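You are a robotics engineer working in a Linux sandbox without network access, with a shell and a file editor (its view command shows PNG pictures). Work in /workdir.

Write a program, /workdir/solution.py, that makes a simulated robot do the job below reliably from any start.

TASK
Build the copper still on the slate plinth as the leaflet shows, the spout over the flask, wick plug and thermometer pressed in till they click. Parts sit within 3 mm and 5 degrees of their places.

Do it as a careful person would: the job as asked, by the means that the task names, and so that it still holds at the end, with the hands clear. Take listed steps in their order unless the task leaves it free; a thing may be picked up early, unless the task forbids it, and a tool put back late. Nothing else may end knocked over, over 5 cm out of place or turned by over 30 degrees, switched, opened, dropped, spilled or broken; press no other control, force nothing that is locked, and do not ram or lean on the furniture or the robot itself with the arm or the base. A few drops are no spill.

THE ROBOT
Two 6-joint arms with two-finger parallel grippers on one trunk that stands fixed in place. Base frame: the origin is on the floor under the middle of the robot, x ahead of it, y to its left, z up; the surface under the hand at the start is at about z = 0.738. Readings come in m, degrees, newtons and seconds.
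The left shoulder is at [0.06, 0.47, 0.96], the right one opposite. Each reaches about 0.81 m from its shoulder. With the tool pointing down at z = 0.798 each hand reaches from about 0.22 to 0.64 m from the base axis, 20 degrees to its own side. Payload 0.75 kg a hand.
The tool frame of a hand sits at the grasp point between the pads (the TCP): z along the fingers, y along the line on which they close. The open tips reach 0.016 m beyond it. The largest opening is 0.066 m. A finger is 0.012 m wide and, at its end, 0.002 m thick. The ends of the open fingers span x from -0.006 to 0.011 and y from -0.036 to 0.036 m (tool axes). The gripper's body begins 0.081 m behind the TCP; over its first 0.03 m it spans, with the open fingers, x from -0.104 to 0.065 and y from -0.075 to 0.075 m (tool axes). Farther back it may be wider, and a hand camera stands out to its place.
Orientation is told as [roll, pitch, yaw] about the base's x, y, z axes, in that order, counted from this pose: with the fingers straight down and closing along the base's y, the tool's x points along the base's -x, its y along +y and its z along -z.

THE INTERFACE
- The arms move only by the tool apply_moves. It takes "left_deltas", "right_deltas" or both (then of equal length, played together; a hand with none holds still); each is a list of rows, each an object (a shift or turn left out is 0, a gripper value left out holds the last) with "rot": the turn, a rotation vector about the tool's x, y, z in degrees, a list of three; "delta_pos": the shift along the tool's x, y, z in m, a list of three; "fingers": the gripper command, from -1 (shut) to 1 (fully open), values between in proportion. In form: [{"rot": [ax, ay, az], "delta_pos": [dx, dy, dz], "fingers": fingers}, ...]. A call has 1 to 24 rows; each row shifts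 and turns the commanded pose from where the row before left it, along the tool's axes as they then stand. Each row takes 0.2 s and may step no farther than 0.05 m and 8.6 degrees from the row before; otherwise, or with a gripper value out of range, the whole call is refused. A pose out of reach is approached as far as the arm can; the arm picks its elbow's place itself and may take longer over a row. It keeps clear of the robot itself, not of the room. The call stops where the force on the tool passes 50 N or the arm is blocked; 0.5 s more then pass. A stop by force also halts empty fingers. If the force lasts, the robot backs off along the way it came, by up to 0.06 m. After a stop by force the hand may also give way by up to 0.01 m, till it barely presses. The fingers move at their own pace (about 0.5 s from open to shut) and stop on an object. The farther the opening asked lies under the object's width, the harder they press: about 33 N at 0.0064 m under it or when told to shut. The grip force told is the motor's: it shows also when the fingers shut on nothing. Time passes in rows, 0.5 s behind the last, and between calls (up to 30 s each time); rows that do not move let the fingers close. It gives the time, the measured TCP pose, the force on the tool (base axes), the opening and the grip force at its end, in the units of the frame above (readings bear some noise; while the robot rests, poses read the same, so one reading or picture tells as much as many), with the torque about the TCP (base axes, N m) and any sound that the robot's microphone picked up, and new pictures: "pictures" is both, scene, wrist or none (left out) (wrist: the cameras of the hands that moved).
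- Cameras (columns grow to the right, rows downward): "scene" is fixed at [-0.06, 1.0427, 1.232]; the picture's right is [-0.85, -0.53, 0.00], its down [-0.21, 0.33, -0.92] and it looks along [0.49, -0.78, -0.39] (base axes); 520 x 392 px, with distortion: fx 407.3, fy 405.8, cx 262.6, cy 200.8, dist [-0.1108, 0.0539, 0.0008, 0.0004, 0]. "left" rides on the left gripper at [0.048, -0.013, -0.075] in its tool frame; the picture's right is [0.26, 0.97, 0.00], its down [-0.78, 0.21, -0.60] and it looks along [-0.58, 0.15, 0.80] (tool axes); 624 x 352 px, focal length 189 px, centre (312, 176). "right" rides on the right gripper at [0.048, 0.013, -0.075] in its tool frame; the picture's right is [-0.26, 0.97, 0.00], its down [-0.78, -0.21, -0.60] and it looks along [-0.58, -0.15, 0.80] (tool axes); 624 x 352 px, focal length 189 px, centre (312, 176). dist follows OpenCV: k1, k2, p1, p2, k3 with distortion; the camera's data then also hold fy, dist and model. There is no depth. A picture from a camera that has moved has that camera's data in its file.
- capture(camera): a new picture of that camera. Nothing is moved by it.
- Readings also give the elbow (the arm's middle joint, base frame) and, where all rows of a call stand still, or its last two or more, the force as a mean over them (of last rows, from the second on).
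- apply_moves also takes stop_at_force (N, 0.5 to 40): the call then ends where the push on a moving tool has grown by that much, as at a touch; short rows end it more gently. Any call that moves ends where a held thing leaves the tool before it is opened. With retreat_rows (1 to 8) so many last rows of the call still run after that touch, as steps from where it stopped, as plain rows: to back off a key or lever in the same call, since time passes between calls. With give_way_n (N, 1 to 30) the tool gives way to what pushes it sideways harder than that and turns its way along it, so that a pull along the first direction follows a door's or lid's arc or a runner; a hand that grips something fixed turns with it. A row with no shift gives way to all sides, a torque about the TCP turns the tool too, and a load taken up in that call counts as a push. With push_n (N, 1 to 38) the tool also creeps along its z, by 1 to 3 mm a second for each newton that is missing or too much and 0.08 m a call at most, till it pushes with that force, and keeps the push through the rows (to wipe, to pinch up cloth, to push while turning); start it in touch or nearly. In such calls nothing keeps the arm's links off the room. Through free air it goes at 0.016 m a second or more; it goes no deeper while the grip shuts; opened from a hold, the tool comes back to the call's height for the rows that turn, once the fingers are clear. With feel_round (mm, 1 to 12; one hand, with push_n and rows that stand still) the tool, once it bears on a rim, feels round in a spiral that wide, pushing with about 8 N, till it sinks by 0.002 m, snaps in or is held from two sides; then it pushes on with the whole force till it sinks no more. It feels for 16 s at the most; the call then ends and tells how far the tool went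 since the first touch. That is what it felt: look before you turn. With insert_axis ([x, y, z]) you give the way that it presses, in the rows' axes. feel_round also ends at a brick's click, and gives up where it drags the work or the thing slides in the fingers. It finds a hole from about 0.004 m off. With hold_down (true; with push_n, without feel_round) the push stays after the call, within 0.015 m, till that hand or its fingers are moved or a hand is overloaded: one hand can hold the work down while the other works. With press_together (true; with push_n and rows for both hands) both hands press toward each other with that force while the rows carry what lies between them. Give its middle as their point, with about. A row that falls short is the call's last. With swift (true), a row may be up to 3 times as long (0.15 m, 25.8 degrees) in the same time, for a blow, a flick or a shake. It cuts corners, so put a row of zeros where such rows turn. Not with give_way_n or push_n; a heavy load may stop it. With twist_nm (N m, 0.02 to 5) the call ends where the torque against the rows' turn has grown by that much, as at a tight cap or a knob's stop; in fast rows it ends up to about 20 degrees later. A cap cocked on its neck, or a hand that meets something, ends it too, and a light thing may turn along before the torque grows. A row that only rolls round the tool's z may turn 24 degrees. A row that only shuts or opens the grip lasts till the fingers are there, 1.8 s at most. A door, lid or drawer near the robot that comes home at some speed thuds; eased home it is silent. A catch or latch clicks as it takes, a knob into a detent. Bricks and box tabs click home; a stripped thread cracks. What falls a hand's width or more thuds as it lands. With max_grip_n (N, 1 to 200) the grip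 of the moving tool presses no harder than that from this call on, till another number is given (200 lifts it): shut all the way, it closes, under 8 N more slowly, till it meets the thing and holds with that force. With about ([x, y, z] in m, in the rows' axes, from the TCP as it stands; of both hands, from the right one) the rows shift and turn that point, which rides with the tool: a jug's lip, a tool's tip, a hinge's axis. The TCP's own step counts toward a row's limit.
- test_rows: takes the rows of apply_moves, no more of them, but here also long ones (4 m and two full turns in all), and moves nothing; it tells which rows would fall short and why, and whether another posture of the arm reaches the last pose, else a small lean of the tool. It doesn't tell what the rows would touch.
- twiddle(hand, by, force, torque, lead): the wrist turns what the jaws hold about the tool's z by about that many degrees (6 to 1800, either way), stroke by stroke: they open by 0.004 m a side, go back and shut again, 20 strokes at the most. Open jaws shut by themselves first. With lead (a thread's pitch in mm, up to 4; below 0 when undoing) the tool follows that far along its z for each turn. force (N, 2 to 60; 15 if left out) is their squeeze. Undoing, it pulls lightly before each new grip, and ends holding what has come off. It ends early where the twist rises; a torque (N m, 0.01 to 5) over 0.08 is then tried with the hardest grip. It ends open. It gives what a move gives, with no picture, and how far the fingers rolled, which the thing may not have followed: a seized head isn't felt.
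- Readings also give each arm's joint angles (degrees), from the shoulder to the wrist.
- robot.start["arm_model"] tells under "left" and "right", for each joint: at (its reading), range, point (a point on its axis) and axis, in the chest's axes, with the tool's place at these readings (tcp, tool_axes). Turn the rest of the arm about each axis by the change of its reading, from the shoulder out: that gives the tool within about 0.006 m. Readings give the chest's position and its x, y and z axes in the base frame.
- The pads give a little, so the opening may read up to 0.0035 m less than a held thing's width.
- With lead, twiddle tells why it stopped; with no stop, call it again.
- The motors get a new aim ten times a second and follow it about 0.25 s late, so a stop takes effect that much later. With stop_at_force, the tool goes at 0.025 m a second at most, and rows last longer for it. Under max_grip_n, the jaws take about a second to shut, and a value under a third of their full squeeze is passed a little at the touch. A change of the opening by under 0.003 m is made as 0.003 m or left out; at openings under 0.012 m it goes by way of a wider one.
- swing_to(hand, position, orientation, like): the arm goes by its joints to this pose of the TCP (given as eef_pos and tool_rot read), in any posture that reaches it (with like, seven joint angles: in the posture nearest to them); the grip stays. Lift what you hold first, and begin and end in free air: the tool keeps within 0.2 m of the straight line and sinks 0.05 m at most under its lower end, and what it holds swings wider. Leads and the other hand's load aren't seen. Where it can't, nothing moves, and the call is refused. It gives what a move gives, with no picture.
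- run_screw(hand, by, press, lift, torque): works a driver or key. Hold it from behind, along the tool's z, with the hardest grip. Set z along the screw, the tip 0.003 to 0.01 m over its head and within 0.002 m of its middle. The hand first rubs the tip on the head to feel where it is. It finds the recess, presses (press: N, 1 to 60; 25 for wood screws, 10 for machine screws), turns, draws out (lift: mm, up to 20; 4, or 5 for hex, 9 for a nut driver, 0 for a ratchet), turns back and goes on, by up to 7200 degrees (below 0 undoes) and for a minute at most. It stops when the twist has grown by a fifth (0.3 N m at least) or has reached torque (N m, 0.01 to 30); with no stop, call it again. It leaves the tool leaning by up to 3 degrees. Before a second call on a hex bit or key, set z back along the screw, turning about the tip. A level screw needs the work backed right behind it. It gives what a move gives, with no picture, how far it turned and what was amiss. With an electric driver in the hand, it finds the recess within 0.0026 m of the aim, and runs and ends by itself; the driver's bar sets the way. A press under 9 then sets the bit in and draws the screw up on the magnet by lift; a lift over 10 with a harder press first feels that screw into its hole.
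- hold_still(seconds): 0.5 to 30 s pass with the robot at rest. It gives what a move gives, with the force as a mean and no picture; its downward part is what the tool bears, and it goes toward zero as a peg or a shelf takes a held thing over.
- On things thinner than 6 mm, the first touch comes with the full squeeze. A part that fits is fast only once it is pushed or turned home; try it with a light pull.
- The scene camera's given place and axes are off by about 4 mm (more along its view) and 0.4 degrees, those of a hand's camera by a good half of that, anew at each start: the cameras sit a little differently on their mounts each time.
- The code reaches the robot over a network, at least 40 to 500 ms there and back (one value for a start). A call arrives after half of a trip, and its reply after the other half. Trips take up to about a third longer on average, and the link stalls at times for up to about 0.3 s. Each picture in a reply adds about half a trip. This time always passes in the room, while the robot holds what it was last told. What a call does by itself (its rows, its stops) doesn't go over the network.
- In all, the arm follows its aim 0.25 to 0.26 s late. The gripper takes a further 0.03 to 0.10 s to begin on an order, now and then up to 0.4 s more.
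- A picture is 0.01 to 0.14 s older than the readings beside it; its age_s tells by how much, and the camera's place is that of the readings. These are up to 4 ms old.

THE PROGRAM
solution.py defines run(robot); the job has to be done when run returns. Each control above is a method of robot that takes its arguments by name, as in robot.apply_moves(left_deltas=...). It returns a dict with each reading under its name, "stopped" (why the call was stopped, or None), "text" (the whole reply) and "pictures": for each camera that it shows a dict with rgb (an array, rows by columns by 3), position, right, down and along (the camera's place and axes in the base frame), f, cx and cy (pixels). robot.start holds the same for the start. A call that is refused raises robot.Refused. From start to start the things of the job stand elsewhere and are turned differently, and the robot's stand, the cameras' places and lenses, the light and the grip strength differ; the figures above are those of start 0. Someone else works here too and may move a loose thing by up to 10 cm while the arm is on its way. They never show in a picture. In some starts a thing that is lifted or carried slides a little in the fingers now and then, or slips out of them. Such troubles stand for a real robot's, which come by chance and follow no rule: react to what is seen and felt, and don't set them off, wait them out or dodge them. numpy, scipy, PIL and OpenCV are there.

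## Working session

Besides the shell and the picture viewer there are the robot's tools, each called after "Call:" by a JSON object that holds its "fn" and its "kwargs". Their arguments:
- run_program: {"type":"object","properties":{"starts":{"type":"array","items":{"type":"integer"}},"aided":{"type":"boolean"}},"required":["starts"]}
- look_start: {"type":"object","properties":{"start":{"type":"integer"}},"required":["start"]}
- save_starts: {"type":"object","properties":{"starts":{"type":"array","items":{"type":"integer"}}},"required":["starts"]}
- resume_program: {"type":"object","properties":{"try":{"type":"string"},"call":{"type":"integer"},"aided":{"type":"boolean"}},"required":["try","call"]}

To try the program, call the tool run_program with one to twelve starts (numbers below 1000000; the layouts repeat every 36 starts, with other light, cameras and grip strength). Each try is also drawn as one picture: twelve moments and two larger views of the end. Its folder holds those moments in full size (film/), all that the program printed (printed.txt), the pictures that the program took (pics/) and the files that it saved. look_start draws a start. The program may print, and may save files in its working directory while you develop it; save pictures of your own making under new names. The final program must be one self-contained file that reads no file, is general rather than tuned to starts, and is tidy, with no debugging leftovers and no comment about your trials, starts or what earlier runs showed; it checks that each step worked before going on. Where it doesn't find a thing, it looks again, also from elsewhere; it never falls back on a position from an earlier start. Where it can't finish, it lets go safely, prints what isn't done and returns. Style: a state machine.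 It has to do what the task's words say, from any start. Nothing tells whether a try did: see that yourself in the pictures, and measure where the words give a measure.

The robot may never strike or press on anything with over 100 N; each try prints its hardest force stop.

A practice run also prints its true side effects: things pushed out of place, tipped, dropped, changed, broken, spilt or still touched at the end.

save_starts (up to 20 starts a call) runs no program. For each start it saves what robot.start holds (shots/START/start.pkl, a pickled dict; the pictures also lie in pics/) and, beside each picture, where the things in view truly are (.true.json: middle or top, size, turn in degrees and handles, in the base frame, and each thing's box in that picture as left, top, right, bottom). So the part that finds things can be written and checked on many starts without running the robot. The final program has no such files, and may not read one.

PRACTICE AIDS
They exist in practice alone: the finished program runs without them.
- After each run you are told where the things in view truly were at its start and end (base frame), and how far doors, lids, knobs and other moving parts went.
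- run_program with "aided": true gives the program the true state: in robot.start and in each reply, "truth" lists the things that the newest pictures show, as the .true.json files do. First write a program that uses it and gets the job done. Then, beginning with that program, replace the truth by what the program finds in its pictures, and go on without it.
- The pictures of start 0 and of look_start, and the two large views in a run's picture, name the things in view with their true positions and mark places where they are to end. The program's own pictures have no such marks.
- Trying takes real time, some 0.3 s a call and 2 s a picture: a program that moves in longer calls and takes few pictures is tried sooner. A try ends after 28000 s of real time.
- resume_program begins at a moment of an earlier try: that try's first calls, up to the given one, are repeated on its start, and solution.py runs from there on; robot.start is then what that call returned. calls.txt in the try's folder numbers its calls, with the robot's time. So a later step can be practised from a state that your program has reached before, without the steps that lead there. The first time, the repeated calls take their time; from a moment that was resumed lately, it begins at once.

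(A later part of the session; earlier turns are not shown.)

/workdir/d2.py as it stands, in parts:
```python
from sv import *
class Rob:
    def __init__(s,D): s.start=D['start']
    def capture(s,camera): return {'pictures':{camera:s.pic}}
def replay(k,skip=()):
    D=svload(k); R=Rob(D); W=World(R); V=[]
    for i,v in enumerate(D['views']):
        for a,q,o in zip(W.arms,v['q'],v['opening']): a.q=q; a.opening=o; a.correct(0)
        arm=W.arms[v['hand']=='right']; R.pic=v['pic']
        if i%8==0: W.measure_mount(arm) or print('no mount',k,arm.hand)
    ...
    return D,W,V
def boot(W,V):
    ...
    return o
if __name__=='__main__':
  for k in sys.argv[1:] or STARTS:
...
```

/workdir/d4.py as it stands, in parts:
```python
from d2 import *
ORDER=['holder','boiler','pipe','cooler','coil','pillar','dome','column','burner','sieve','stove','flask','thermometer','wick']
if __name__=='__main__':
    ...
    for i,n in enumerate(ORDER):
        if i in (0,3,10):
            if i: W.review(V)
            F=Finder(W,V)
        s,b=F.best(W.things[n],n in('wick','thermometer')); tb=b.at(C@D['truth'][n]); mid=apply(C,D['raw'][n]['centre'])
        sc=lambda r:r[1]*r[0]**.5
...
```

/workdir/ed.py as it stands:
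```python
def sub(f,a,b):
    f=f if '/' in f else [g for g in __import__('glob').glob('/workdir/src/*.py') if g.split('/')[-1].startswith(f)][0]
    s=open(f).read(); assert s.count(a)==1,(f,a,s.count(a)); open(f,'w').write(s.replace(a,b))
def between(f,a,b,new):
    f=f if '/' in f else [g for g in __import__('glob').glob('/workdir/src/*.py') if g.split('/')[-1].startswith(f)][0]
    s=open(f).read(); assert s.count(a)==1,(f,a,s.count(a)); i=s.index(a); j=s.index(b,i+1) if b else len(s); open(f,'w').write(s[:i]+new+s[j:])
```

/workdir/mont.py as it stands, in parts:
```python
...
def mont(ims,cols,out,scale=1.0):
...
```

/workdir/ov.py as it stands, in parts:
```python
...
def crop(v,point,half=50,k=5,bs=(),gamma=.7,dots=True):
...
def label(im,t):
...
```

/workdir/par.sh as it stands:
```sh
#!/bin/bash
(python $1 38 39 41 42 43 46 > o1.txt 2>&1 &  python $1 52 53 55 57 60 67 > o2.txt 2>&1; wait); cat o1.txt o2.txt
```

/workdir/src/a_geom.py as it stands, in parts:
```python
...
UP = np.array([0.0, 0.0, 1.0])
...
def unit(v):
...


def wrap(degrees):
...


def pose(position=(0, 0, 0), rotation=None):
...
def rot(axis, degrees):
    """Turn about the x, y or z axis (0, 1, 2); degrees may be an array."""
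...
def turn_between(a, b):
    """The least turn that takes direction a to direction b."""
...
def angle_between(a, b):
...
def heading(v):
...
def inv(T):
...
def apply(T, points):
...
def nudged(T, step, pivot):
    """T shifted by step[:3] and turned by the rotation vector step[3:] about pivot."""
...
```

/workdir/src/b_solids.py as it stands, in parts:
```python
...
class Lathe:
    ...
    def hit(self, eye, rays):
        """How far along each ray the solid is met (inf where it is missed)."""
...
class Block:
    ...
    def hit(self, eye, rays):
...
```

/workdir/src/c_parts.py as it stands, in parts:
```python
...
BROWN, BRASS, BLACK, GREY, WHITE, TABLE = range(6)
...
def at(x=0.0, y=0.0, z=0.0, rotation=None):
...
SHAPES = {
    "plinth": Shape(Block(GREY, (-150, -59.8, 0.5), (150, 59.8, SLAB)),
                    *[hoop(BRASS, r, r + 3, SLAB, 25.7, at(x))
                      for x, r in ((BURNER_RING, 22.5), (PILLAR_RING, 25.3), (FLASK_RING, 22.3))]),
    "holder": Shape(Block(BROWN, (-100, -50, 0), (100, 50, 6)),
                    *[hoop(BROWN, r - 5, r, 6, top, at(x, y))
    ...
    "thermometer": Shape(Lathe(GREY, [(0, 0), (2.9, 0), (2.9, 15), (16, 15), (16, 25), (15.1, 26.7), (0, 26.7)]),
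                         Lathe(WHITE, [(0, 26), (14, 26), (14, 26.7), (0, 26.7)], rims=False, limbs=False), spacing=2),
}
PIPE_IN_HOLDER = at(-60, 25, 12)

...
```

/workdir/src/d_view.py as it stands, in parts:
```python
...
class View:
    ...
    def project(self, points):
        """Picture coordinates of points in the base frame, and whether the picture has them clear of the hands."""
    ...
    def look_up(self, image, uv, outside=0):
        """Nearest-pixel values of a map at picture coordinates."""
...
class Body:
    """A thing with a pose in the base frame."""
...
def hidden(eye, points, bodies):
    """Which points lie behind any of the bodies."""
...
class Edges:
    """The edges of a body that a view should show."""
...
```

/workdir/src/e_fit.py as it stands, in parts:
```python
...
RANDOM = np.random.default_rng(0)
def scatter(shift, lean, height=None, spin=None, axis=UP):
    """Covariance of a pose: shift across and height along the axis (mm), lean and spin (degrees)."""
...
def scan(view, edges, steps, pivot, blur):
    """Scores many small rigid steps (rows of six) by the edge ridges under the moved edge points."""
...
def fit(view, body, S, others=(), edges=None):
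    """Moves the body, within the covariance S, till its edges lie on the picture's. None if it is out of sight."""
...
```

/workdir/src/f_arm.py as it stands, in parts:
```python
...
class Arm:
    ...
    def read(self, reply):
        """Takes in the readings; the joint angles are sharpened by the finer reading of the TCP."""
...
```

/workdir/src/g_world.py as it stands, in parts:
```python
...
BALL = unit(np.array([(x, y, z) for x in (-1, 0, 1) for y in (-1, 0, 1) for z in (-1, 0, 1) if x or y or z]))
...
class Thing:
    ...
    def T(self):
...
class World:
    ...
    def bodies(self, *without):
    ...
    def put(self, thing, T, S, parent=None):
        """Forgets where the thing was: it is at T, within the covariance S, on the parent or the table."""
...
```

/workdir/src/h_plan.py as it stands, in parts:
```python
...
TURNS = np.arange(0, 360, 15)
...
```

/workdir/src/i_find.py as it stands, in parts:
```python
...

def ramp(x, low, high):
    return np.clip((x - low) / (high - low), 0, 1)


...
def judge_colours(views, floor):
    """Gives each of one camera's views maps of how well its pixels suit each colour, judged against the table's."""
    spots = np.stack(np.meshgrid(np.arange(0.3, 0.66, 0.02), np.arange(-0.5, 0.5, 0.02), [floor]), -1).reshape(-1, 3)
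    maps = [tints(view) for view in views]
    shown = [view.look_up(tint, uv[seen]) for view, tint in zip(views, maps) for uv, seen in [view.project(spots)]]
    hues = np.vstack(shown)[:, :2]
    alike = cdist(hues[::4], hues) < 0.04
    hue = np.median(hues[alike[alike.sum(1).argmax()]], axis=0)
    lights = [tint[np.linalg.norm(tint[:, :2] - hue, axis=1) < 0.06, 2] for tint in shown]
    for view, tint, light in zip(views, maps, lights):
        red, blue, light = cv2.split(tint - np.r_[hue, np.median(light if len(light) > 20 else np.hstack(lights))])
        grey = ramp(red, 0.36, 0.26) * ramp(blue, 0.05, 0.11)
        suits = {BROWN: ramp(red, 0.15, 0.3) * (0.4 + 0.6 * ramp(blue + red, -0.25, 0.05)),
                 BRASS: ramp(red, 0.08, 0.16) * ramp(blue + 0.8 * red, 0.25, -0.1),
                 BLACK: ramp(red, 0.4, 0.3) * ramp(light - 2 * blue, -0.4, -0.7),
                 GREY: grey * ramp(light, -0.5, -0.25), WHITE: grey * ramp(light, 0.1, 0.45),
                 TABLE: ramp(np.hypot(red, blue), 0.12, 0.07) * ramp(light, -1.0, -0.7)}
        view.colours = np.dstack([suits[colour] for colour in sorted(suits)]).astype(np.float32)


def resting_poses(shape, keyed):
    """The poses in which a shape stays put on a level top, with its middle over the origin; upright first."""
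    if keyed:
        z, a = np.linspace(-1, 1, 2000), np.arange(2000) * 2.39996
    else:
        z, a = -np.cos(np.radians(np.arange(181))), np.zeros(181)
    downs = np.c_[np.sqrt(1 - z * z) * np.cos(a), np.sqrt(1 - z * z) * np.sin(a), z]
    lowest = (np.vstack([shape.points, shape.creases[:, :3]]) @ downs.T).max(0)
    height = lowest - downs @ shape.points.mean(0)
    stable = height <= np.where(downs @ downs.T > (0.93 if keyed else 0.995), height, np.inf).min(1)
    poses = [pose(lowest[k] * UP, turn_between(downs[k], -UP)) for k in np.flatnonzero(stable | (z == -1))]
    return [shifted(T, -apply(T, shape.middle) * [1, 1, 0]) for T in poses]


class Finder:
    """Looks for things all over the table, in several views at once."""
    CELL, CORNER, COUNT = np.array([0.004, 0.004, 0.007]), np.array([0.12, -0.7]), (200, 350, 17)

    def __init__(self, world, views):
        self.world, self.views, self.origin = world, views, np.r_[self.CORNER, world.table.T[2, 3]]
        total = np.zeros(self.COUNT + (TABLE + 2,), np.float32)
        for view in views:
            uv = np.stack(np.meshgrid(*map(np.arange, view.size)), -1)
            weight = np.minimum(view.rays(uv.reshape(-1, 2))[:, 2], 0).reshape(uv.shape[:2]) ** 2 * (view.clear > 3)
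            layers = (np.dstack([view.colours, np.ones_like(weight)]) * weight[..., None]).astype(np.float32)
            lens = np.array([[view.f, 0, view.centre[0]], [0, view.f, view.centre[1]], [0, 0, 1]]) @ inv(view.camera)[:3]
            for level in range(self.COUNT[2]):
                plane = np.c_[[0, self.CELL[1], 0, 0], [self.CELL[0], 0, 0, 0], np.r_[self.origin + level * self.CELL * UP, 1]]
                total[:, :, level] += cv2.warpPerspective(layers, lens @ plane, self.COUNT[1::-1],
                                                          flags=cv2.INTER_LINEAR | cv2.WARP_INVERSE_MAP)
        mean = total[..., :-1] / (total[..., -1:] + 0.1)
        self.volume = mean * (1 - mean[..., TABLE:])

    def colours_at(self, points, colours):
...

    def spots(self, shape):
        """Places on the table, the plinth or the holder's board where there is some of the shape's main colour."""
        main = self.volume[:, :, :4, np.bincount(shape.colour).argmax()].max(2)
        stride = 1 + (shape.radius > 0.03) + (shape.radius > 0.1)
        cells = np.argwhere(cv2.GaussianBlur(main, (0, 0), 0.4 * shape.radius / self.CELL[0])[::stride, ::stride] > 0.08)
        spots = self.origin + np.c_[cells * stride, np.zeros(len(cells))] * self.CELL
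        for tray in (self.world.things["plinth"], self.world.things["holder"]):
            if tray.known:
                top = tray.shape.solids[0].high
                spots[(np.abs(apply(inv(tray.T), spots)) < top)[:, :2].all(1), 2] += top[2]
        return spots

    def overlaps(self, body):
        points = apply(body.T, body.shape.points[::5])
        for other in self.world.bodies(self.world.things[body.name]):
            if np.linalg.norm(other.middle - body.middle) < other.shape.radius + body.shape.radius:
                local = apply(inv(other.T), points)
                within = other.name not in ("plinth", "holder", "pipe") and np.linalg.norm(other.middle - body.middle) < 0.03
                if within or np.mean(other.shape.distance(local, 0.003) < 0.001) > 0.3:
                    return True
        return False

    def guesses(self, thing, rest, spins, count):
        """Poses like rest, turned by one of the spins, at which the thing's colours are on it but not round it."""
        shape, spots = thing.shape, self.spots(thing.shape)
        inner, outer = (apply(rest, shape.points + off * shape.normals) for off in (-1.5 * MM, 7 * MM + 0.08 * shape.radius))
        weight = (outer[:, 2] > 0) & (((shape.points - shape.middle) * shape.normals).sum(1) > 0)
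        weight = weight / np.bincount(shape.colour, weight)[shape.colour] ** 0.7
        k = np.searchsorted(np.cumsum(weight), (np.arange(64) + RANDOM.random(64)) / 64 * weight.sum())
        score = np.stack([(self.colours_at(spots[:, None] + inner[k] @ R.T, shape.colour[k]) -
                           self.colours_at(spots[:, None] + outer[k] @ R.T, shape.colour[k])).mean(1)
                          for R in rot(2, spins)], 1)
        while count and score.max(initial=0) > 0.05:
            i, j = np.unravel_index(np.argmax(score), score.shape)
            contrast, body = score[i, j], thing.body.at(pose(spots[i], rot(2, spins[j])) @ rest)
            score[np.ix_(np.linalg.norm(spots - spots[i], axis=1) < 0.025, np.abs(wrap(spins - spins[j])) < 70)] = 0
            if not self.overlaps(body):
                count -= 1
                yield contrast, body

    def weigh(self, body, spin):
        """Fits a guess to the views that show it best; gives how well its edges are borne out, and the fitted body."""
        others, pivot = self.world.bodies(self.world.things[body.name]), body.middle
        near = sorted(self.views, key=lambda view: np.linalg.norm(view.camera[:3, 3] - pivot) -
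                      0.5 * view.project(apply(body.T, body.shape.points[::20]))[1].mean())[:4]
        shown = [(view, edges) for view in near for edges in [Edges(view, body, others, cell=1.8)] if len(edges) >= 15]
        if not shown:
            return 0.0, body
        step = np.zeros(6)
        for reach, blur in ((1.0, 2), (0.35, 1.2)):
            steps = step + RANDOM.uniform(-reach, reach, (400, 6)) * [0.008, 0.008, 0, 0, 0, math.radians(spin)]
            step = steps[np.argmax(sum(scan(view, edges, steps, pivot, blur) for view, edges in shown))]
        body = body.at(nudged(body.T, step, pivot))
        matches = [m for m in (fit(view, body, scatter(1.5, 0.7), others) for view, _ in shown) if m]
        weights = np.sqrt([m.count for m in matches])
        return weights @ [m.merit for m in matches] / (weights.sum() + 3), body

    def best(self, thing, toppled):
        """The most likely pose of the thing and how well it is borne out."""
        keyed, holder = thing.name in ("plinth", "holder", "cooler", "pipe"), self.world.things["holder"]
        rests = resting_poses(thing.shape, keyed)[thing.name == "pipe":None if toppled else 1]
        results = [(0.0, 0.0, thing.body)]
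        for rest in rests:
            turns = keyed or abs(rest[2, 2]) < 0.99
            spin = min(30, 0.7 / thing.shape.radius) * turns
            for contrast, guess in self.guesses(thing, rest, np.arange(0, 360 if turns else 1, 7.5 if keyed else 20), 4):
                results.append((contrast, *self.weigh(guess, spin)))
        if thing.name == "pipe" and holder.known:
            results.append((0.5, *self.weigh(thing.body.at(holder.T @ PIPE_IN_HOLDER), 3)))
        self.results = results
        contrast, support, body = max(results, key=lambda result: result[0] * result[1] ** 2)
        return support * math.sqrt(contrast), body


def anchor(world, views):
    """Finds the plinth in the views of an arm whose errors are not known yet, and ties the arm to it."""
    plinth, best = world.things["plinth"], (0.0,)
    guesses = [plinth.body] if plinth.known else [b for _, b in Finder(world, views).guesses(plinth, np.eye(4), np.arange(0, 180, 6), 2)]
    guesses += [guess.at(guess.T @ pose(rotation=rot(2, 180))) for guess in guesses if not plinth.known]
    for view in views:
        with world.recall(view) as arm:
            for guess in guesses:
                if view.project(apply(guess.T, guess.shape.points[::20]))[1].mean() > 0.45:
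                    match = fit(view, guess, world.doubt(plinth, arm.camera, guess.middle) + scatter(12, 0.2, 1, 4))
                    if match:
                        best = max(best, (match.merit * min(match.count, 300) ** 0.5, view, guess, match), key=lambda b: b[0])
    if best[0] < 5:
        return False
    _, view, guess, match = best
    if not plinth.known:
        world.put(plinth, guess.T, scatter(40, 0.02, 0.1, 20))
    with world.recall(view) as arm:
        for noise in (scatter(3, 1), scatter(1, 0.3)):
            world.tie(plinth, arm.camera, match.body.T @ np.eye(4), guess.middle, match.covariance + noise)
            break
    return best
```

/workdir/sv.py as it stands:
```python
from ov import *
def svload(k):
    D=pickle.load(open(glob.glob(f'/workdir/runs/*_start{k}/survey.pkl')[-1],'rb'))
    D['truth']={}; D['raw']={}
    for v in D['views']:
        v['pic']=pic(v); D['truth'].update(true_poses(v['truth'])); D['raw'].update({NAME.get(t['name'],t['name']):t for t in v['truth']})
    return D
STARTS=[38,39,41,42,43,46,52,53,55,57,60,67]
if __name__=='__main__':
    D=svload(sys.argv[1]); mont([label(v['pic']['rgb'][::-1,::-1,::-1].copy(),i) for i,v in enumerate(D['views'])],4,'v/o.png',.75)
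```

```bash
cd /workdir && cat > d5.py <<'E'
from d2 import *
# crops round a thing: python d5.py name half k nviews starts...
name,half,k,nv=sys.argv[1],int(sys.argv[2]),int(sys.argv[3]),int(sys.argv[4]); ims=[]
for s in [a for a in sys.argv[5:] if a.isdigit()]:
    D,W,V=replay(s); P,cams,tab=pickle.load(open(f'/tmp/d4_{s}.pkl','rb')); C=P['plinth']@inv(D['truth']['plinth']); mid=apply(C,D['raw'][name]['centre'])
    for v,c in zip(V,cams): v.camera=c
    bs=[Body(n,SHAPES[n],T) for n,T in P.items()]; pts=mid+BALL*SHAPES[name].radius*.6
    for v in sorted(V,key=lambda v:np.linalg.norm(v.camera[:3,3]-mid)-v.project(pts)[1].mean())[:nv]: ims.append(label(crop(v,mid,half,k,bs,gamma=.9,dots='raw' not in sys.argv),f'{s}:{V.index(v)}'))
mont(ims,max(1,1700//(2*half*k)),'v/o.png')
E
python d5.py holder 105 2 2 38 39 53 60
```

```text
(no output)
```

View /workdir/v/o.png

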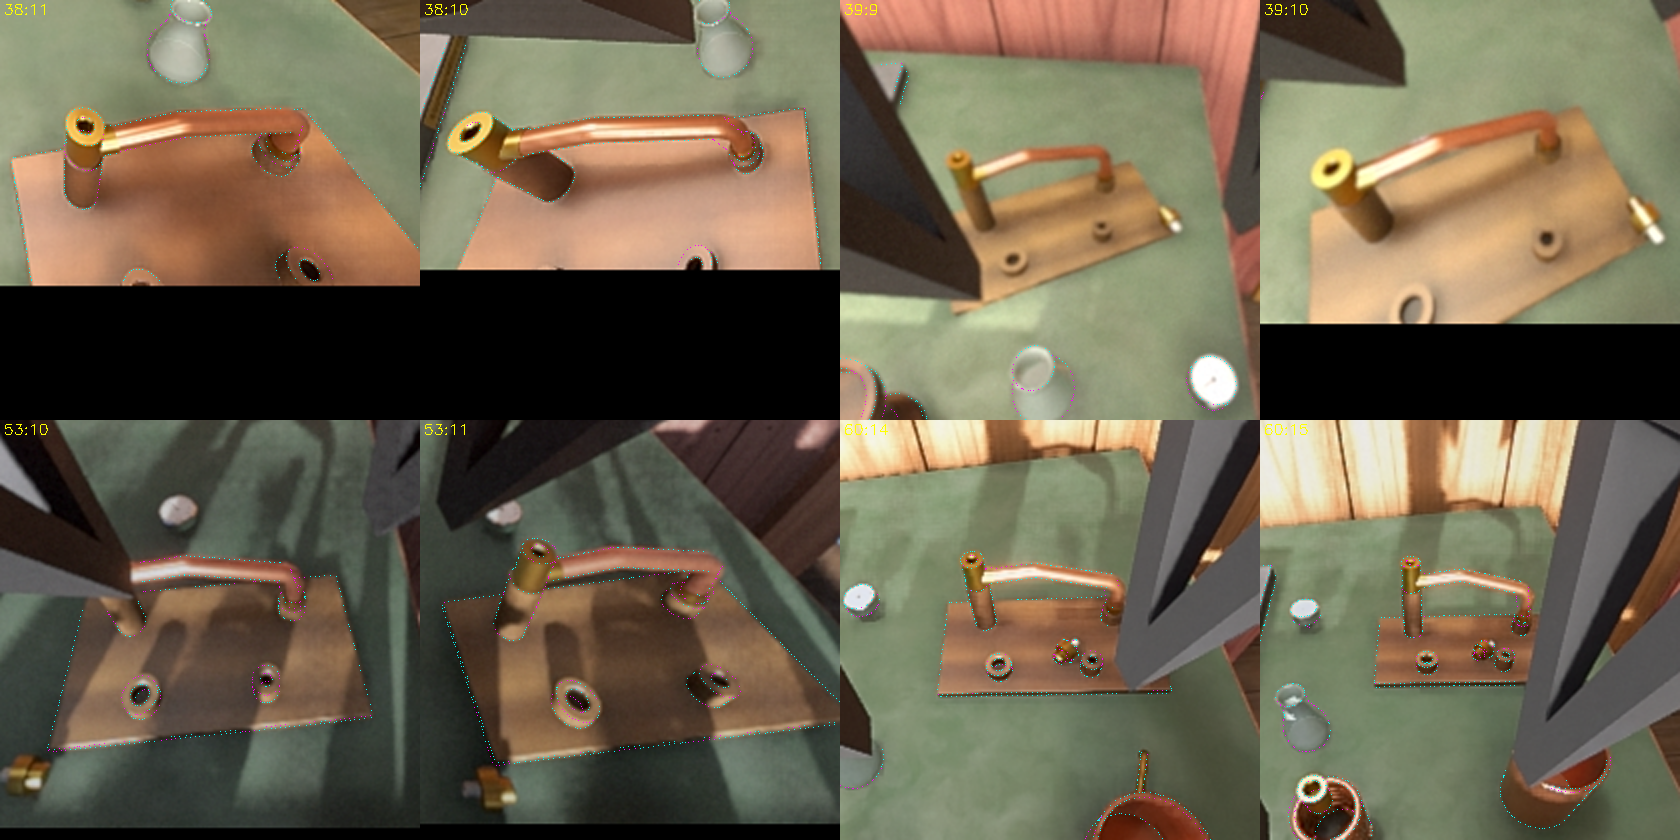

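```bash
cd /workdir && python - <<'E'
from ed import *
sub('i','''        total = np.zeros(self.COUNT + (TABLE + 2,), np.float32)
''','''        self.grid = self.origin + np.stack(np.meshgrid(*map(np.arange, self.COUNT[:2]), [0], indexing="ij"), -1)[:, :, 0] * self.CELL
        total, bare = np.zeros(self.COUNT + (TABLE + 2,), np.float32), np.zeros(self.COUNT[:2], bool)
''')
sub('i','''                total[:, :, level] += cv2.warpPerspective(layers, lens @ plane, self.COUNT[1::-1],
                                                          flags=cv2.INTER_LINEAR | cv2.WARP_INVERSE_MAP)
''','''                shown = cv2.warpPerspective(layers, lens @ plane, self.COUNT[1::-1], flags=cv2.INTER_LINEAR | cv2.WARP_INVERSE_MAP)
                total[:, :, level] += shown
                if level == 0:
                    bare |= shown[..., TABLE] > np.maximum(0.7 * shown[..., -1], 0.12)
''')
sub('i','''        self.volume = mean * (1 - mean[..., TABLE:])
''','''        self.volume, self.bare = mean * (1 - mean[..., TABLE:]), cv2.medianBlur(bare.astype(np.uint8), 3) > 0
''')
between('i','    def spots(self, shape):','    def overlaps','''    def covered(self, margin):
        """The cells of the table that lie under known things, or within the margin of them."""
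        cells = np.zeros(self.COUNT[:2], np.uint8)
        for body in self.world.bodies():
            corners = (apply(body.T, body.shape.points) - self.origin) / self.CELL
            cv2.fillConvexPoly(cells, cv2.convexHull(np.round(corners[:, 1::-1]).astype(np.int32)), 1)
        return cv2.distanceTransform(1 - cells, cv2.DIST_L2, 3) * self.CELL[0] <= margin

    def spots(self, shape):
        """Places on the table, the plinth or the holder's board with some of the shape's main colour, and how
        far the ground round each is accounted for."""
        main, size = self.volume[:, :, :4, np.bincount(shape.colour).argmax()].max(2), shape.radius / self.CELL[0]
        stride = 1 + (shape.radius > 0.03) + (shape.radius > 0.1)
        cells = stride * np.argwhere(cv2.GaussianBlur(main, (0, 0), 0.4 * size)[::stride, ::stride] > 0.08)
        ring = np.round(cells[:, None] + (size + 2) * rot(2, TURNS)[:, 0, :2]).astype(int).clip(0, np.array(main.shape) - 1)
        spots = self.grid[tuple(cells.T)]
        for tray in (self.world.things["plinth"], self.world.things["holder"]):
            if tray.known:
                top = tray.shape.solids[0].high
                spots[(np.abs(apply(inv(tray.T), spots)) < top + 0.004)[:, :2].all(1), 2] += top[2]
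        return spots, ramp((self.bare | self.covered(0.008))[ring[..., 0], ring[..., 1]].mean(1), 0.1, 0.75)

''')
sub('i',"shape, spots = thing.shape, self.spots(thing.shape)","shape, (spots, alone) = thing.shape, self.spots(thing.shape)")
sub('i',"for R in rot(2, spins)], 1)","for R in rot(2, spins)], 1) * alone[:, None]")
sub('i','''        step = np.zeros(6)
        for reach, blur in ((1.0, 2), (0.35, 1.2)):
            steps = step + RANDOM.uniform(-reach, reach, (400, 6)) * [0.008, 0.008, 0, 0, 0, math.radians(spin)]
''','''        step, shift = np.zeros(6), 0.004 + 0.13 * body.shape.radius
        for reach, blur in ((1.0, 2 + (shift > 0.012)), (0.3, 1.2)):
            steps = step + RANDOM.uniform(-reach, reach, (500, 6)) * [shift, shift, 0, 0, 0, math.radians(spin)]
''')
sub('i',"spin = min(30, 0.7 / thing.shape.radius) * turns","spin = min(30, 0.9 / thing.shape.radius) * turns")
s=open('d4.py').read()
s=s.replace("ORDER=['holder','boiler','pipe','cooler','coil','pillar','dome','column','burner','sieve','stove','flask','thermometer','wick']","ORDER=['boiler','cooler','coil','pillar','dome','column','burner','holder','pipe','sieve','stove','flask','thermometer','wick']").replace("(0,3,10)","(0,7,11)").replace("e>8","e>12")
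open('d4.py','w').write(s)
E
./par.sh d4.py | cut -d'|' -f2,8-
```

```text
cool 35,49/35,18|hold 36,56/33,14|pipe 50,53/0,0|siev 50,63/19,14|stov 33,55/13,15|flas 33,39/26,19|ther 41,50/52,22 t0/0|wick 35,31/16,30 t60/90
cool 65,39/52,32|hold 32,41/32,27|pipe 50,51/0,0|siev 25,52/26,17|stov 40,48/21,19|flas 46,35/22,20|ther 47,41/59,20 t0/0|wick 41,30/17,31 t90/90
cool 0,0/37,18 ERR823 YAW123|hold 43,60/35,6|pipe 50,55/0,0|siev 34,61/28,13|stov 26,51/13,15|flas 0,0/21,16 ERR217|ther 0,0/44,23 ERR1173 t49/90|wick 48,36/17,17 t90/90
cool 56,57/57,53 ERR14 YAW37|hold 40,51/31,21|pipe 50,48/0,0|siev 42,58/21,17|stov 43,54/19,15|flas 39,54/19,16|ther 42,51/41,19 t0/0|wick 59,38/20,38 t90/90
cool 65,58/46,56|hold 37,61/33,30|pipe 50,53/0,0|siev 48,61/23,24|stov 31,55/14,18|flas 36,37/29,17|ther 43,53/38,37 t0/0|wick 46,38/24,18 t60/90
cool 54,52/54,48|hold 37,53/33,12|pipe 50,57/0,0|siev 44,56/24,10|stov 42,54/15,17|flas 41,48/21,22|ther 34,53/27,20 t0/0|wick 52,37/24,13 t90/90
cool 0,0/47,34 ERR24 YAW84|hold 43,43/34,28|pipe 50,55/0,0|siev 29,53/26,17|stov 35,59/18,24|flas 32,57/23,12|ther 40,51/47,23 t0/0|wick 42,26/22,34 t127/129
cool 0,0/42,18 ERR131 YAW100|hold 44,36/31,23|pipe 50,37/0,0|siev 52,56/23,19|stov 40,58/16,18|flas 48,46/25,25|ther 36,15/55,17 ERR351 t90/0|wick 30,31/31,15 t90/90
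cool 60,50/42,47|hold 48,50/30,20|pipe 50,49/0,0|siev 44,56/27,15|stov 42,46/13,14|flas 45,23/21,25|ther 35,45/44,33 t0/0|wick 37,33/19,15 t127/90
cool 58,48/49,42|hold 46,48/32,24|pipe 50,46/0,0|siev 26,43/34,15|stov 57,54/26,24|flas 51,35/39,17|ther 38,51/42,24 t0/0|wick 49,31/17,33 t90/90
cool 55,42/56,40 ERR15|hold 39,45/30,21|pipe 50,54/0,0|siev 36,60/23,13|stov 46,46/21,13|flas 53,39/27,15|ther 47,48/24,15 t0/0|wick 45,38/46,28 ERR12 t90/90
cool 50,46/50,45 YAW39|hold 40,64/31,35|pipe 50,46/0,0|siev 21,55/14,37|stov 37,50/17,16|flas 56,55/25,15|ther 41,51/51,23 t0/0|wick 45,43/25,18 t90/90
```

```bash
cd /workdir && cat > d6.py <<'E'
from d2 import *
ims=[]
for a in sys.argv[1:]:
    s,name=a.split(':')
    D,W,V=replay(s); P,cams,tab=pickle.load(open(f'/tmp/d4_{s}.pkl','rb')); C=P['plinth']@inv(D['truth']['plinth']); mid=apply(C,D['raw'][name]['centre'])
    for v,c in zip(V,cams): v.camera=c
    judge_colours(V[:8],.74); judge_colours(V[8:],.74); pts=mid+BALL*SHAPES[name].radius*.6
    for v in sorted(V,key=lambda v:np.linalg.norm(v.camera[:3,3]-mid)-v.project(pts)[1].mean())[:3]:
        ims.append(label(crop(v,mid,30,3,gamma=.9),f'{s}:{V.index(v)}')); keep=v.rgb
        for ch in ([BRASS,TABLE,GREY],[BROWN,WHITE,BLACK]):
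            v.rgb=(255*v.colours[...,ch]).astype(np.uint8); ims.append(crop(v,mid,30,3,gamma=1))
mont(ims,9,'v/o.png')
E
python d6.py 41:flask 41:thermometer 53:thermometer 52:wick 55:wick 60:wick
```

```text
(no output)
```

View /workdir/v/o.png

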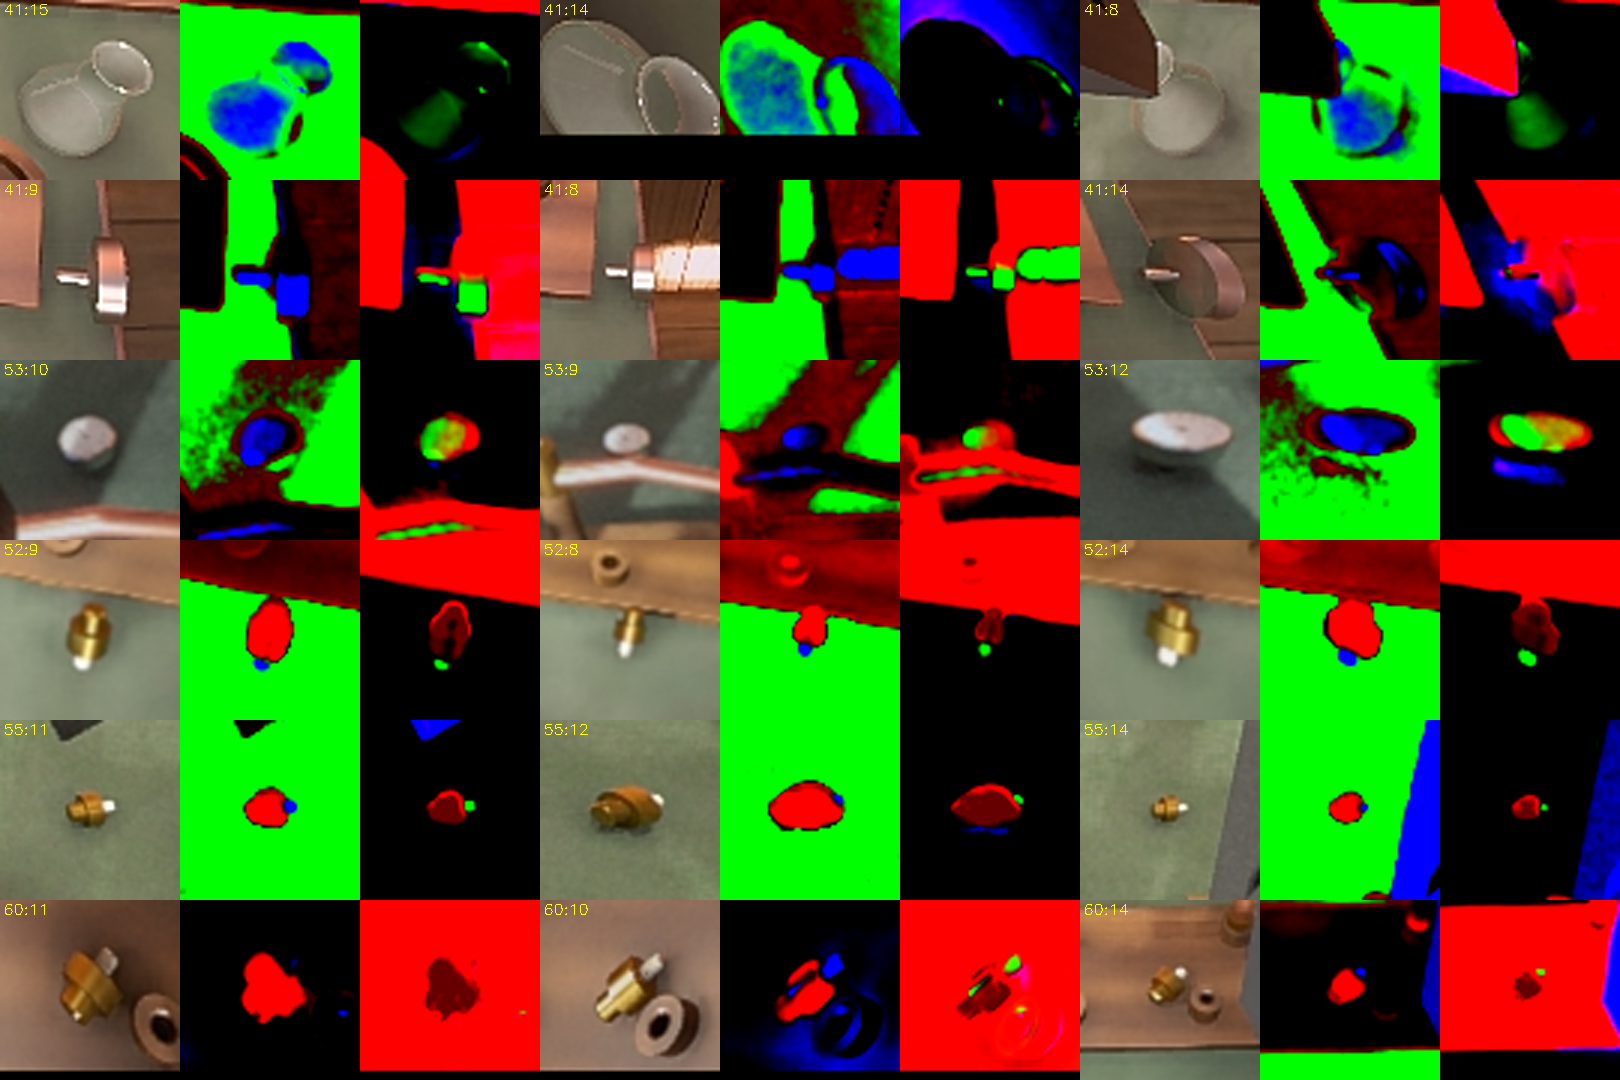

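```bash
cd /workdir && python - <<'E'
from ed import *
sub('i',"-apply(T, shape.middle) * [1, 1, 0]","-apply(T, shape.points.mean(0)) * [1, 1, 0]")
sub('i',"ramp(blue, 0.05, 0.11)","ramp(blue, 0.035, 0.1)")
sub('i',".mean(1), 0.1, 0.75)",".mean(1), 0.05, 0.55)")
sub('i',"np.abs(wrap(spins - spins[j])) < 70)] = 0","np.abs(wrap(spins - spins[j])) < 70)] = 0")
sub('i',"score[np.ix_(np.linalg.norm(spots - spots[i], axis=1) < 0.025, np.abs(wrap(spins - spins[j])) < 70)] = 0","score[np.linalg.norm(spots - spots[i], axis=1) < max(0.02, 0.5 * shape.radius)] = 0")
between('i','    def weigh(self','def anchor','''    def nearest(self, body):
        """The views that show a body best."""
        points = apply(body.T, body.shape.points[::20])
        return sorted(self.views, key=lambda view: np.linalg.norm(view.camera[:3, 3] - body.middle) -
                      0.5 * view.project(points)[1].mean())[:4]

    def slide(self, body, views, others, spin):
        """Slides and spins a guess till its edges lie on those of the views; gives how well they do, and the body."""
        shown = [(view, edges) for view in views for edges in [Edges(view, body, others, cell=1.8)] if len(edges) >= 15]
        step, shift, pivot = np.zeros(6), 0.004 + 0.13 * body.shape.radius, apply(body.T, body.shape.points.mean(0))
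        for reach, blur in ((1.0, 2 + (shift > 0.012)), (0.3, 1.2)):
            steps = step + RANDOM.uniform(-reach, reach, (int(shift * 3e4), 6)) * [shift, shift, 0, 0, 0, math.radians(spin)]
            scores = sum((scan(view, edges, steps, pivot, blur) for view, edges in shown), np.zeros(len(steps)))
            step = steps[np.argmax(scores)]
        return scores.max() / (len(shown) + 0.3), body.at(nudged(body.T, step, pivot))

    def orient(self, body, rests):
        """Of all ways in which the thing may rest at the body's place, the one that the views bear out best."""
        views, others, ways = self.nearest(body), self.world.bodies(self.world.things[body.name]), []
        spot = self.onto_ground(apply(body.T, body.shape.points.mean(0))[None])[0]
        for rest in rests:
            spins = spins_of(body.name, rest)
            for R in rot(2, spins):
                score, way = self.slide(body.at(pose(spot, R) @ rest), views[:3], others, 200 / len(spins) * (len(spins) > 1))
                ways.append((score * hue(way, views), way))
        ways = [(support(way, views, others), way) for _, way in sorted(ways, key=lambda way: -way[0])[:5]]
        return max(ways, key=lambda way: way[0] * hue(way[1], views))

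    def best(self, thing, rests, count):
        """The most likely pose of the thing and how well it is borne out."""
        holder, others, results = self.world.things["holder"], self.world.bodies(thing), [(0.0, 0.0, thing.body)]
        if thing.name == "pipe" and holder.known:
            body = thing.body.at(holder.T @ PIPE_IN_HOLDER)
            score = support(body, self.nearest(body), others)
            if score > 0.28:
                return score, body
        for rest in rests:
            spins = spins_of(thing.name, rest)
            for contrast, guess in self.guesses(thing, rest, spins, count):
                views = self.nearest(guess)
                body = self.slide(guess, views, others, 400 / len(spins) * (len(spins) > 1))[1]
                results.append((contrast, support(body, views, others), body))
        results.sort(key=lambda result: -result[0] * result[1])
        if len(rests) > 1 or thing.name in KEYED:
            results = [(contrast, *self.orient(body, rests)) for i, (contrast, _, body) in enumerate(results[:4])
                       if all(np.linalg.norm(body.middle - before.middle) > 0.02 for _, _, before in results[:i])]
        self.results = results
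        contrast, score, body = max(results, key=lambda result: result[0] * result[1] ** 2)
        return score * math.sqrt(contrast), body


''')
sub('i','''        spots = self.grid[tuple(cells.T)]
        for tray in (self.world.things["plinth"], self.world.things["holder"]):
            if tray.known:
                top = tray.shape.solids[0].high
                spots[(np.abs(apply(inv(tray.T), spots)) < top + 0.004)[:, :2].all(1), 2] += top[2]
        return spots, ramp((self.bare | self.covered(0.008))[ring[..., 0], ring[..., 1]].mean(1), 0.05, 0.55)
''','''        alone = (self.bare | self.covered(0.008))[ring[..., 0], ring[..., 1]].mean(1)
        return self.onto_ground(self.grid[tuple(cells.T)]), ramp(alone, 0.05, 0.55)

    def onto_ground(self, spots):
        spots[:, 2] = self.origin[2]
        for tray in (self.world.things["plinth"], self.world.things["holder"]):
            if tray.known:
                top = tray.shape.solids[0].high
                spots[(np.abs(apply(inv(tray.T), spots)) < top + 0.002)[:, :2].all(1), 2] += top[2]
        return spots
''')
sub('i','''def resting_poses(shape, keyed):
    """The poses in which a shape stays put on a level top, with its middle over the origin; upright first."""
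''','''def resting_poses(name):
    """The poses in which a thing stays put on a level top, with its middle over the origin; upright first."""
    shape, keyed = SHAPES[name], name in KEYED
''')
sub('i','class Finder:','''def spins_of(name, rest):
    """The turns about the upright in which a resting thing looks different."""
    return np.arange(0, 360, 8 if name in KEYED else 18 if abs(rest[2, 2]) < 0.99 else 360)


def support(body, views, others):
    """How well the views bear out the edges of a body."""
    matches = [m for m in (fit(view, body, scatter(1.5, 0.7), others) for view in views) if m]
    weights = np.sqrt([m.count for m in matches])
    return weights @ [m.merit for m in matches] / (weights.sum() + 3)


def hue(body, views):
    """How well the views bear out each of a body's colours, on average."""
    shape, total, count = body.shape, 0.0, 0.0
    points, normals = apply(body.T, shape.points), shape.normals @ body.T[:3, :3].T
    for view in views:
        uv, seen = view.project(points)
        facing = np.maximum((unit(view.camera[:3, 3] - points) * normals).sum(1), 0) * seen
        total += np.bincount(shape.colour, facing * view.look_up(view.colours, uv)[np.arange(len(uv)), shape.colour])
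        count += np.bincount(shape.colour, facing)
    return ((total + 0.3) / (count + 1))[np.unique(shape.colour)].mean()


class Finder:''')
sub('c','PIPE_IN_HOLDER =','KEYED = ("plinth", "holder", "cooler", "pipe")       # the things that are not round\nPIPE_IN_HOLDER =')
s=open('d4.py').read()
s=s.replace("F.best(W.things[n],n in('wick','thermometer'))","F.best(W.things[n],resting_poses(n)[:None if n in('wick','thermometer') else 1],6)").replace("        s,b=F","        F.results=[]; s,b=F")
open('d4.py','w').write(s)
E
./par.sh d4.py | cut -d'|' -f1,2,8,12-; python d5.py wick 22 4 3 38 39 41 42 43 46 52 53 55 57 60 67
```

```text
38 56s boil 55,49/23,21|cool 40,46/36,18|hold 39,60/37,24|flas 33,32/26,24|ther 38,51/57,24 t0/0|wick 37,36/26,31 t127/90
39 49s boil 53,56/25,19|cool 58,39/35,17|hold 37,36/36,27|flas 48,35/30,21|ther 44,41/50,25 t0/0|wick 43,32/0,0 t90/90
41 54s boil 46,52/23,24|cool 49,59/41,18|hold 43,60/30,27|flas 0,0/20,24 ERR850|ther 0,0/51,25 ERR825 t90/90|wick 46,33/0,0 t127/90
42 50s boil 51,59/29,24|cool 68,60/37,18|hold 41,51/34,31|flas 43,55/22,16|ther 47,51/48,26 t0/0|wick 60,37/0,0 t90/90
43 52s boil 43,55/23,21|cool 62,56/36,28|hold 43,65/26,34|flas 40,39/23,20|ther 47,54/46,39 t0/0|wick 52,44/0,0 t60/90
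46 51s boil 54,51/27,17|cool 53,51/52,26|hold 37,54/28,35|flas 43,47/29,21|ther 33,54/56,25 t0/0|wick 56,42/0,0 t90/90
52 52s boil 65,57/23,21|cool 54,38/33,21|hold 33,44/38,28|flas 31,57/25,22|ther 41,51/57,28 t0/0|wick 48,31/0,0 t127/129
53 50s boil 46,57/25,17|cool 38,32/43,19|hold 41,38/31,24|flas 49,45/24,23|ther 32,44/42,26 t0/0|wick 31,32/30,25 t90/90
55 54s boil 51,37/25,22|cool 52,50/44,20|hold 39,50/33,28|flas 47,23/29,24|ther 40,44/52,37 t0/0|wick 44,31/0,0 t127/90
57 50s boil 42,38/24,20|cool 54,43/40,21|hold 43,49/35,25|flas 60,34/43,16|ther 44,51/51,24 t0/0|wick 48,27/34,29 t60/90
60 54s boil 57,56/25,22|cool 74,44/39,22 ERR12|hold 36,45/30,10|flas 50,39/29,16|ther 50,48/43,24 t0/0|wick 41,37/0,0 t90/90
67 49s boil 55,49/27,22|cool 52,50/41,22|hold 41,65/30,34|flas 58,54/30,20|ther 45,51/52,22 t0/0|wick 57,45/0,0 t90/90
```

View /workdir/v/o.png

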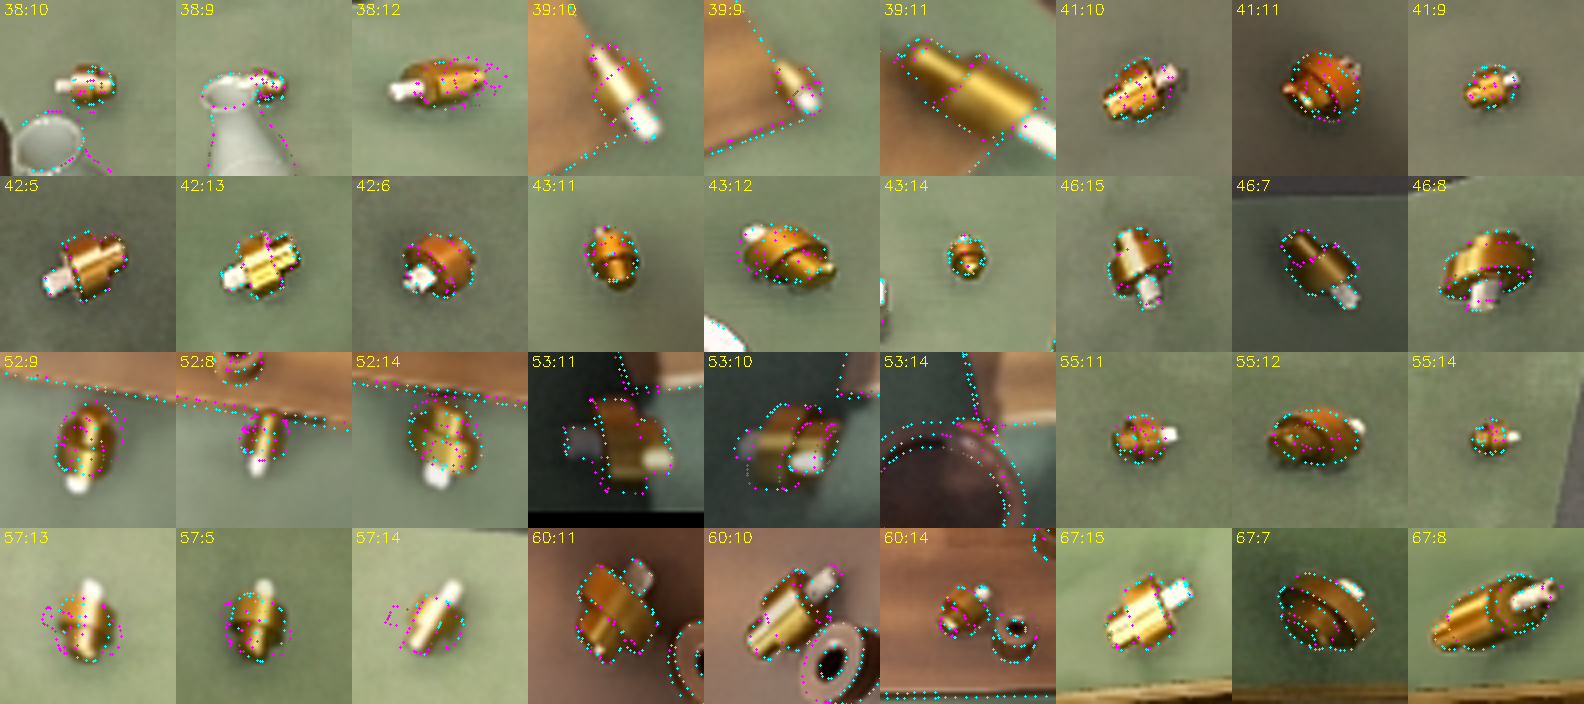

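```bash
cd /workdir && python - <<'E'
from ed import *
between('i','def hue(body','class Finder','''def cover(body, views, others):
    """By how much the pixels on a body that have its colours there outnumber those that don't; small patches count more."""
    shape, score = body.shape, 0.0
    share = np.bincount(shape.colour) / len(shape.colour)
    for view in views:
        eye = view.camera[:3, 3]
        across = turn_between(UP, body.middle - eye)[:, :2] * shape.radius
        rays = unit(body.middle - eye + DISC @ across.T)
        depths = np.array([solid.hit(apply(back @ inv(body.T), eye), rays @ body.T[:3, :3] @ back[:3, :3].T)
                           for solid, back in zip(shape.solids, shape.back)])
        on = np.isfinite(depths.min(0))
        colour, points = np.array([solid.colour for solid in shape.solids])[depths.argmin(0)[on]], eye + (rays.T * depths.min(0)).T[on]
        uv, seen = view.project(points)
        suits = view.look_up(view.colours, uv)
        votes = suits[np.arange(len(uv)), colour] + 0.5 * suits[:, WHITE] * (colour != WHITE) - 0.4 - 0.3 * suits[:, TABLE]
        score += (votes * seen * ~hidden(eye, points, others) / share[colour] ** 0.3).sum()
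    return score / len(DISC) / len(views)


''')
sub('i','''def ramp(x''','''DISC = np.array([(x, y) for x in np.linspace(-1, 1, 45) for y in np.linspace(-1, 1, 45) if x * x + y * y < 1])


def ramp(x''')
sub('i','''                ways.append((score * hue(way, views), way))
        ways = [(support(way, views, others), way) for _, way in sorted(ways, key=lambda way: -way[0])[:5]]
        return max(ways, key=lambda way: way[0] * hue(way[1], views))
''','''                ways.append((score, cover(way, views, others), way))
        self.ways = ways
        way = max(ways, key=lambda way: way[0] + 2 * way[1])[2]
        return support(way, views, others), way
''')
sub('c','(14, 26.7), (0, 26.7)], rims=False','(14, 26.8), (0, 26.8)], rims=False')
E
cat > d7.py <<'E'
from d2 import *
def restore(s,without=()):
    D,W,V=replay(s); P,cams,tab=pickle.load(open(f'/tmp/d4_{s}.pkl','rb')); W.table.local=tab; D['C']=P['plinth']@inv(D['truth']['plinth'])
    for v,c in zip(V,cams): v.camera=c
    for n,T in P.items():
        if n not in without: W.put(W.things[n],T,scatter(1,1))
    judge_colours(V[:8],tab[2,3]); judge_colours(V[8:],tab[2,3]); return D,W,V,P
if __name__=='__main__':
  for s in sys.argv[1:]:
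    D,W,V,P=restore(s,['wick']); F=Finder(W,V); t0=time.time(); sc,b=F.orient(Body('wick',SHAPES['wick'],P['wick']),resting_poses('wick'))
    f=lambda w:f'{angle_between(w[2].T[:3,2],UP):.0f}/{heading(w[2].T[:3,2]):.0f}({w[0]*100:.0f},{w[1]*100:.1f})'
    print(s,f'{time.time()-t0:.1f}s',*map(f,sorted(F.ways,key=lambda w:-w[0]-2*w[1])[:4]),'| cover',*map(f,sorted(F.ways,key=lambda w:-w[1])[:3]))
    pickle.dump([label(crop(v,b.middle,22,4,[b],gamma=.9),s) for v in F.nearest(b)[:3]],open(f'/tmp/im_{s}.pkl','wb'))
E
cat > d8.py <<'E'
from sv import *
mont([i for s in STARTS for i in pickle.load(open(f'/tmp/im_{s}.pkl','rb'))],9,'v/o.png')
E
./par.sh d7.py; python d8.py
```

```text
38 1.1s 127/-9(25,8.9) 127/8(24,8.0) 127/23(23,8.0) 90/11(23,6.8) | cover 127/-9(25,8.9) 127/49(13,8.7) 127/8(24,8.0)
39 1.3s 127/-40(21,13.0) 127/-29(20,13.0) 90/-147(18,13.4) 90/-139(14,14.3) | cover 90/-139(14,14.3) 90/-147(18,13.4) 127/-77(16,13.1)
41 1.1s 127/-14(25,18.2) 127/-1(25,18.2) 127/15(25,17.7) 127/37(26,17.1) | cover 90/-62(10,18.5) 127/-1(25,18.2) 127/-14(25,18.2)
42 0.8s 90/116(20,22.3) 90/121(18,21.9) 90/133(13,17.6) 127/-48(17,14.9) | cover 90/116(20,22.3) 90/121(18,21.9) 90/101(9,17.7)
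43 0.9s 127/-16(43,20.8) 127/-4(42,20.8) 127/-32(40,19.9) 127/-42(37,18.3) | cover 127/-16(43,20.8) 127/-4(42,20.8) 90/-3(28,20.4)
46 0.9s 90/-150(20,19.5) 90/-153(20,18.9) 90/-137(12,17.3) 127/91(20,10.3) | cover 90/-150(20,19.5) 90/-153(20,18.9) 90/-137(12,17.3)
52 1.2s 127/-41(20,18.4) 127/170(12,21.7) 127/-28(20,17.4) 127/-53(18,18.0) | cover 127/166(10,21.9) 127/170(12,21.7) 127/155(12,20.7)
53 1.1s 90/82(20,10.8) 90/88(18,11.2) 127/15(19,10.2) 127/77(17,11.1) | cover 90/88(18,11.2) 127/77(17,11.1) 90/82(20,10.8)
55 1.0s 127/-51(38,17.3) 127/-38(37,17.2) 127/-9(37,17.1) 127/-21(35,17.4) | cover 90/-85(19,18.8) 90/-75(23,18.4) 127/-21(35,17.4)
57 0.9s 90/-26(11,14.6) 180/53(21,9.0) 90/-23(7,15.3) 127/68(20,8.7) | cover 90/-23(7,15.3) 90/-26(11,14.6) 60/-25(8,13.1)
60 1.5s 90/-51(20,14.6) 127/17(18,13.3) 127/-2(16,14.2) 180/53(18,12.8) | cover 90/-43(14,14.6) 90/-51(20,14.6) 127/-2(16,14.2)
67 0.9s 90/-63(34,14.2) 90/-59(32,14.4) 90/-46(22,12.4) 90/118(28,8.1) | cover 90/-59(32,14.4) 90/-63(34,14.2) 90/-46(22,12.4)
```

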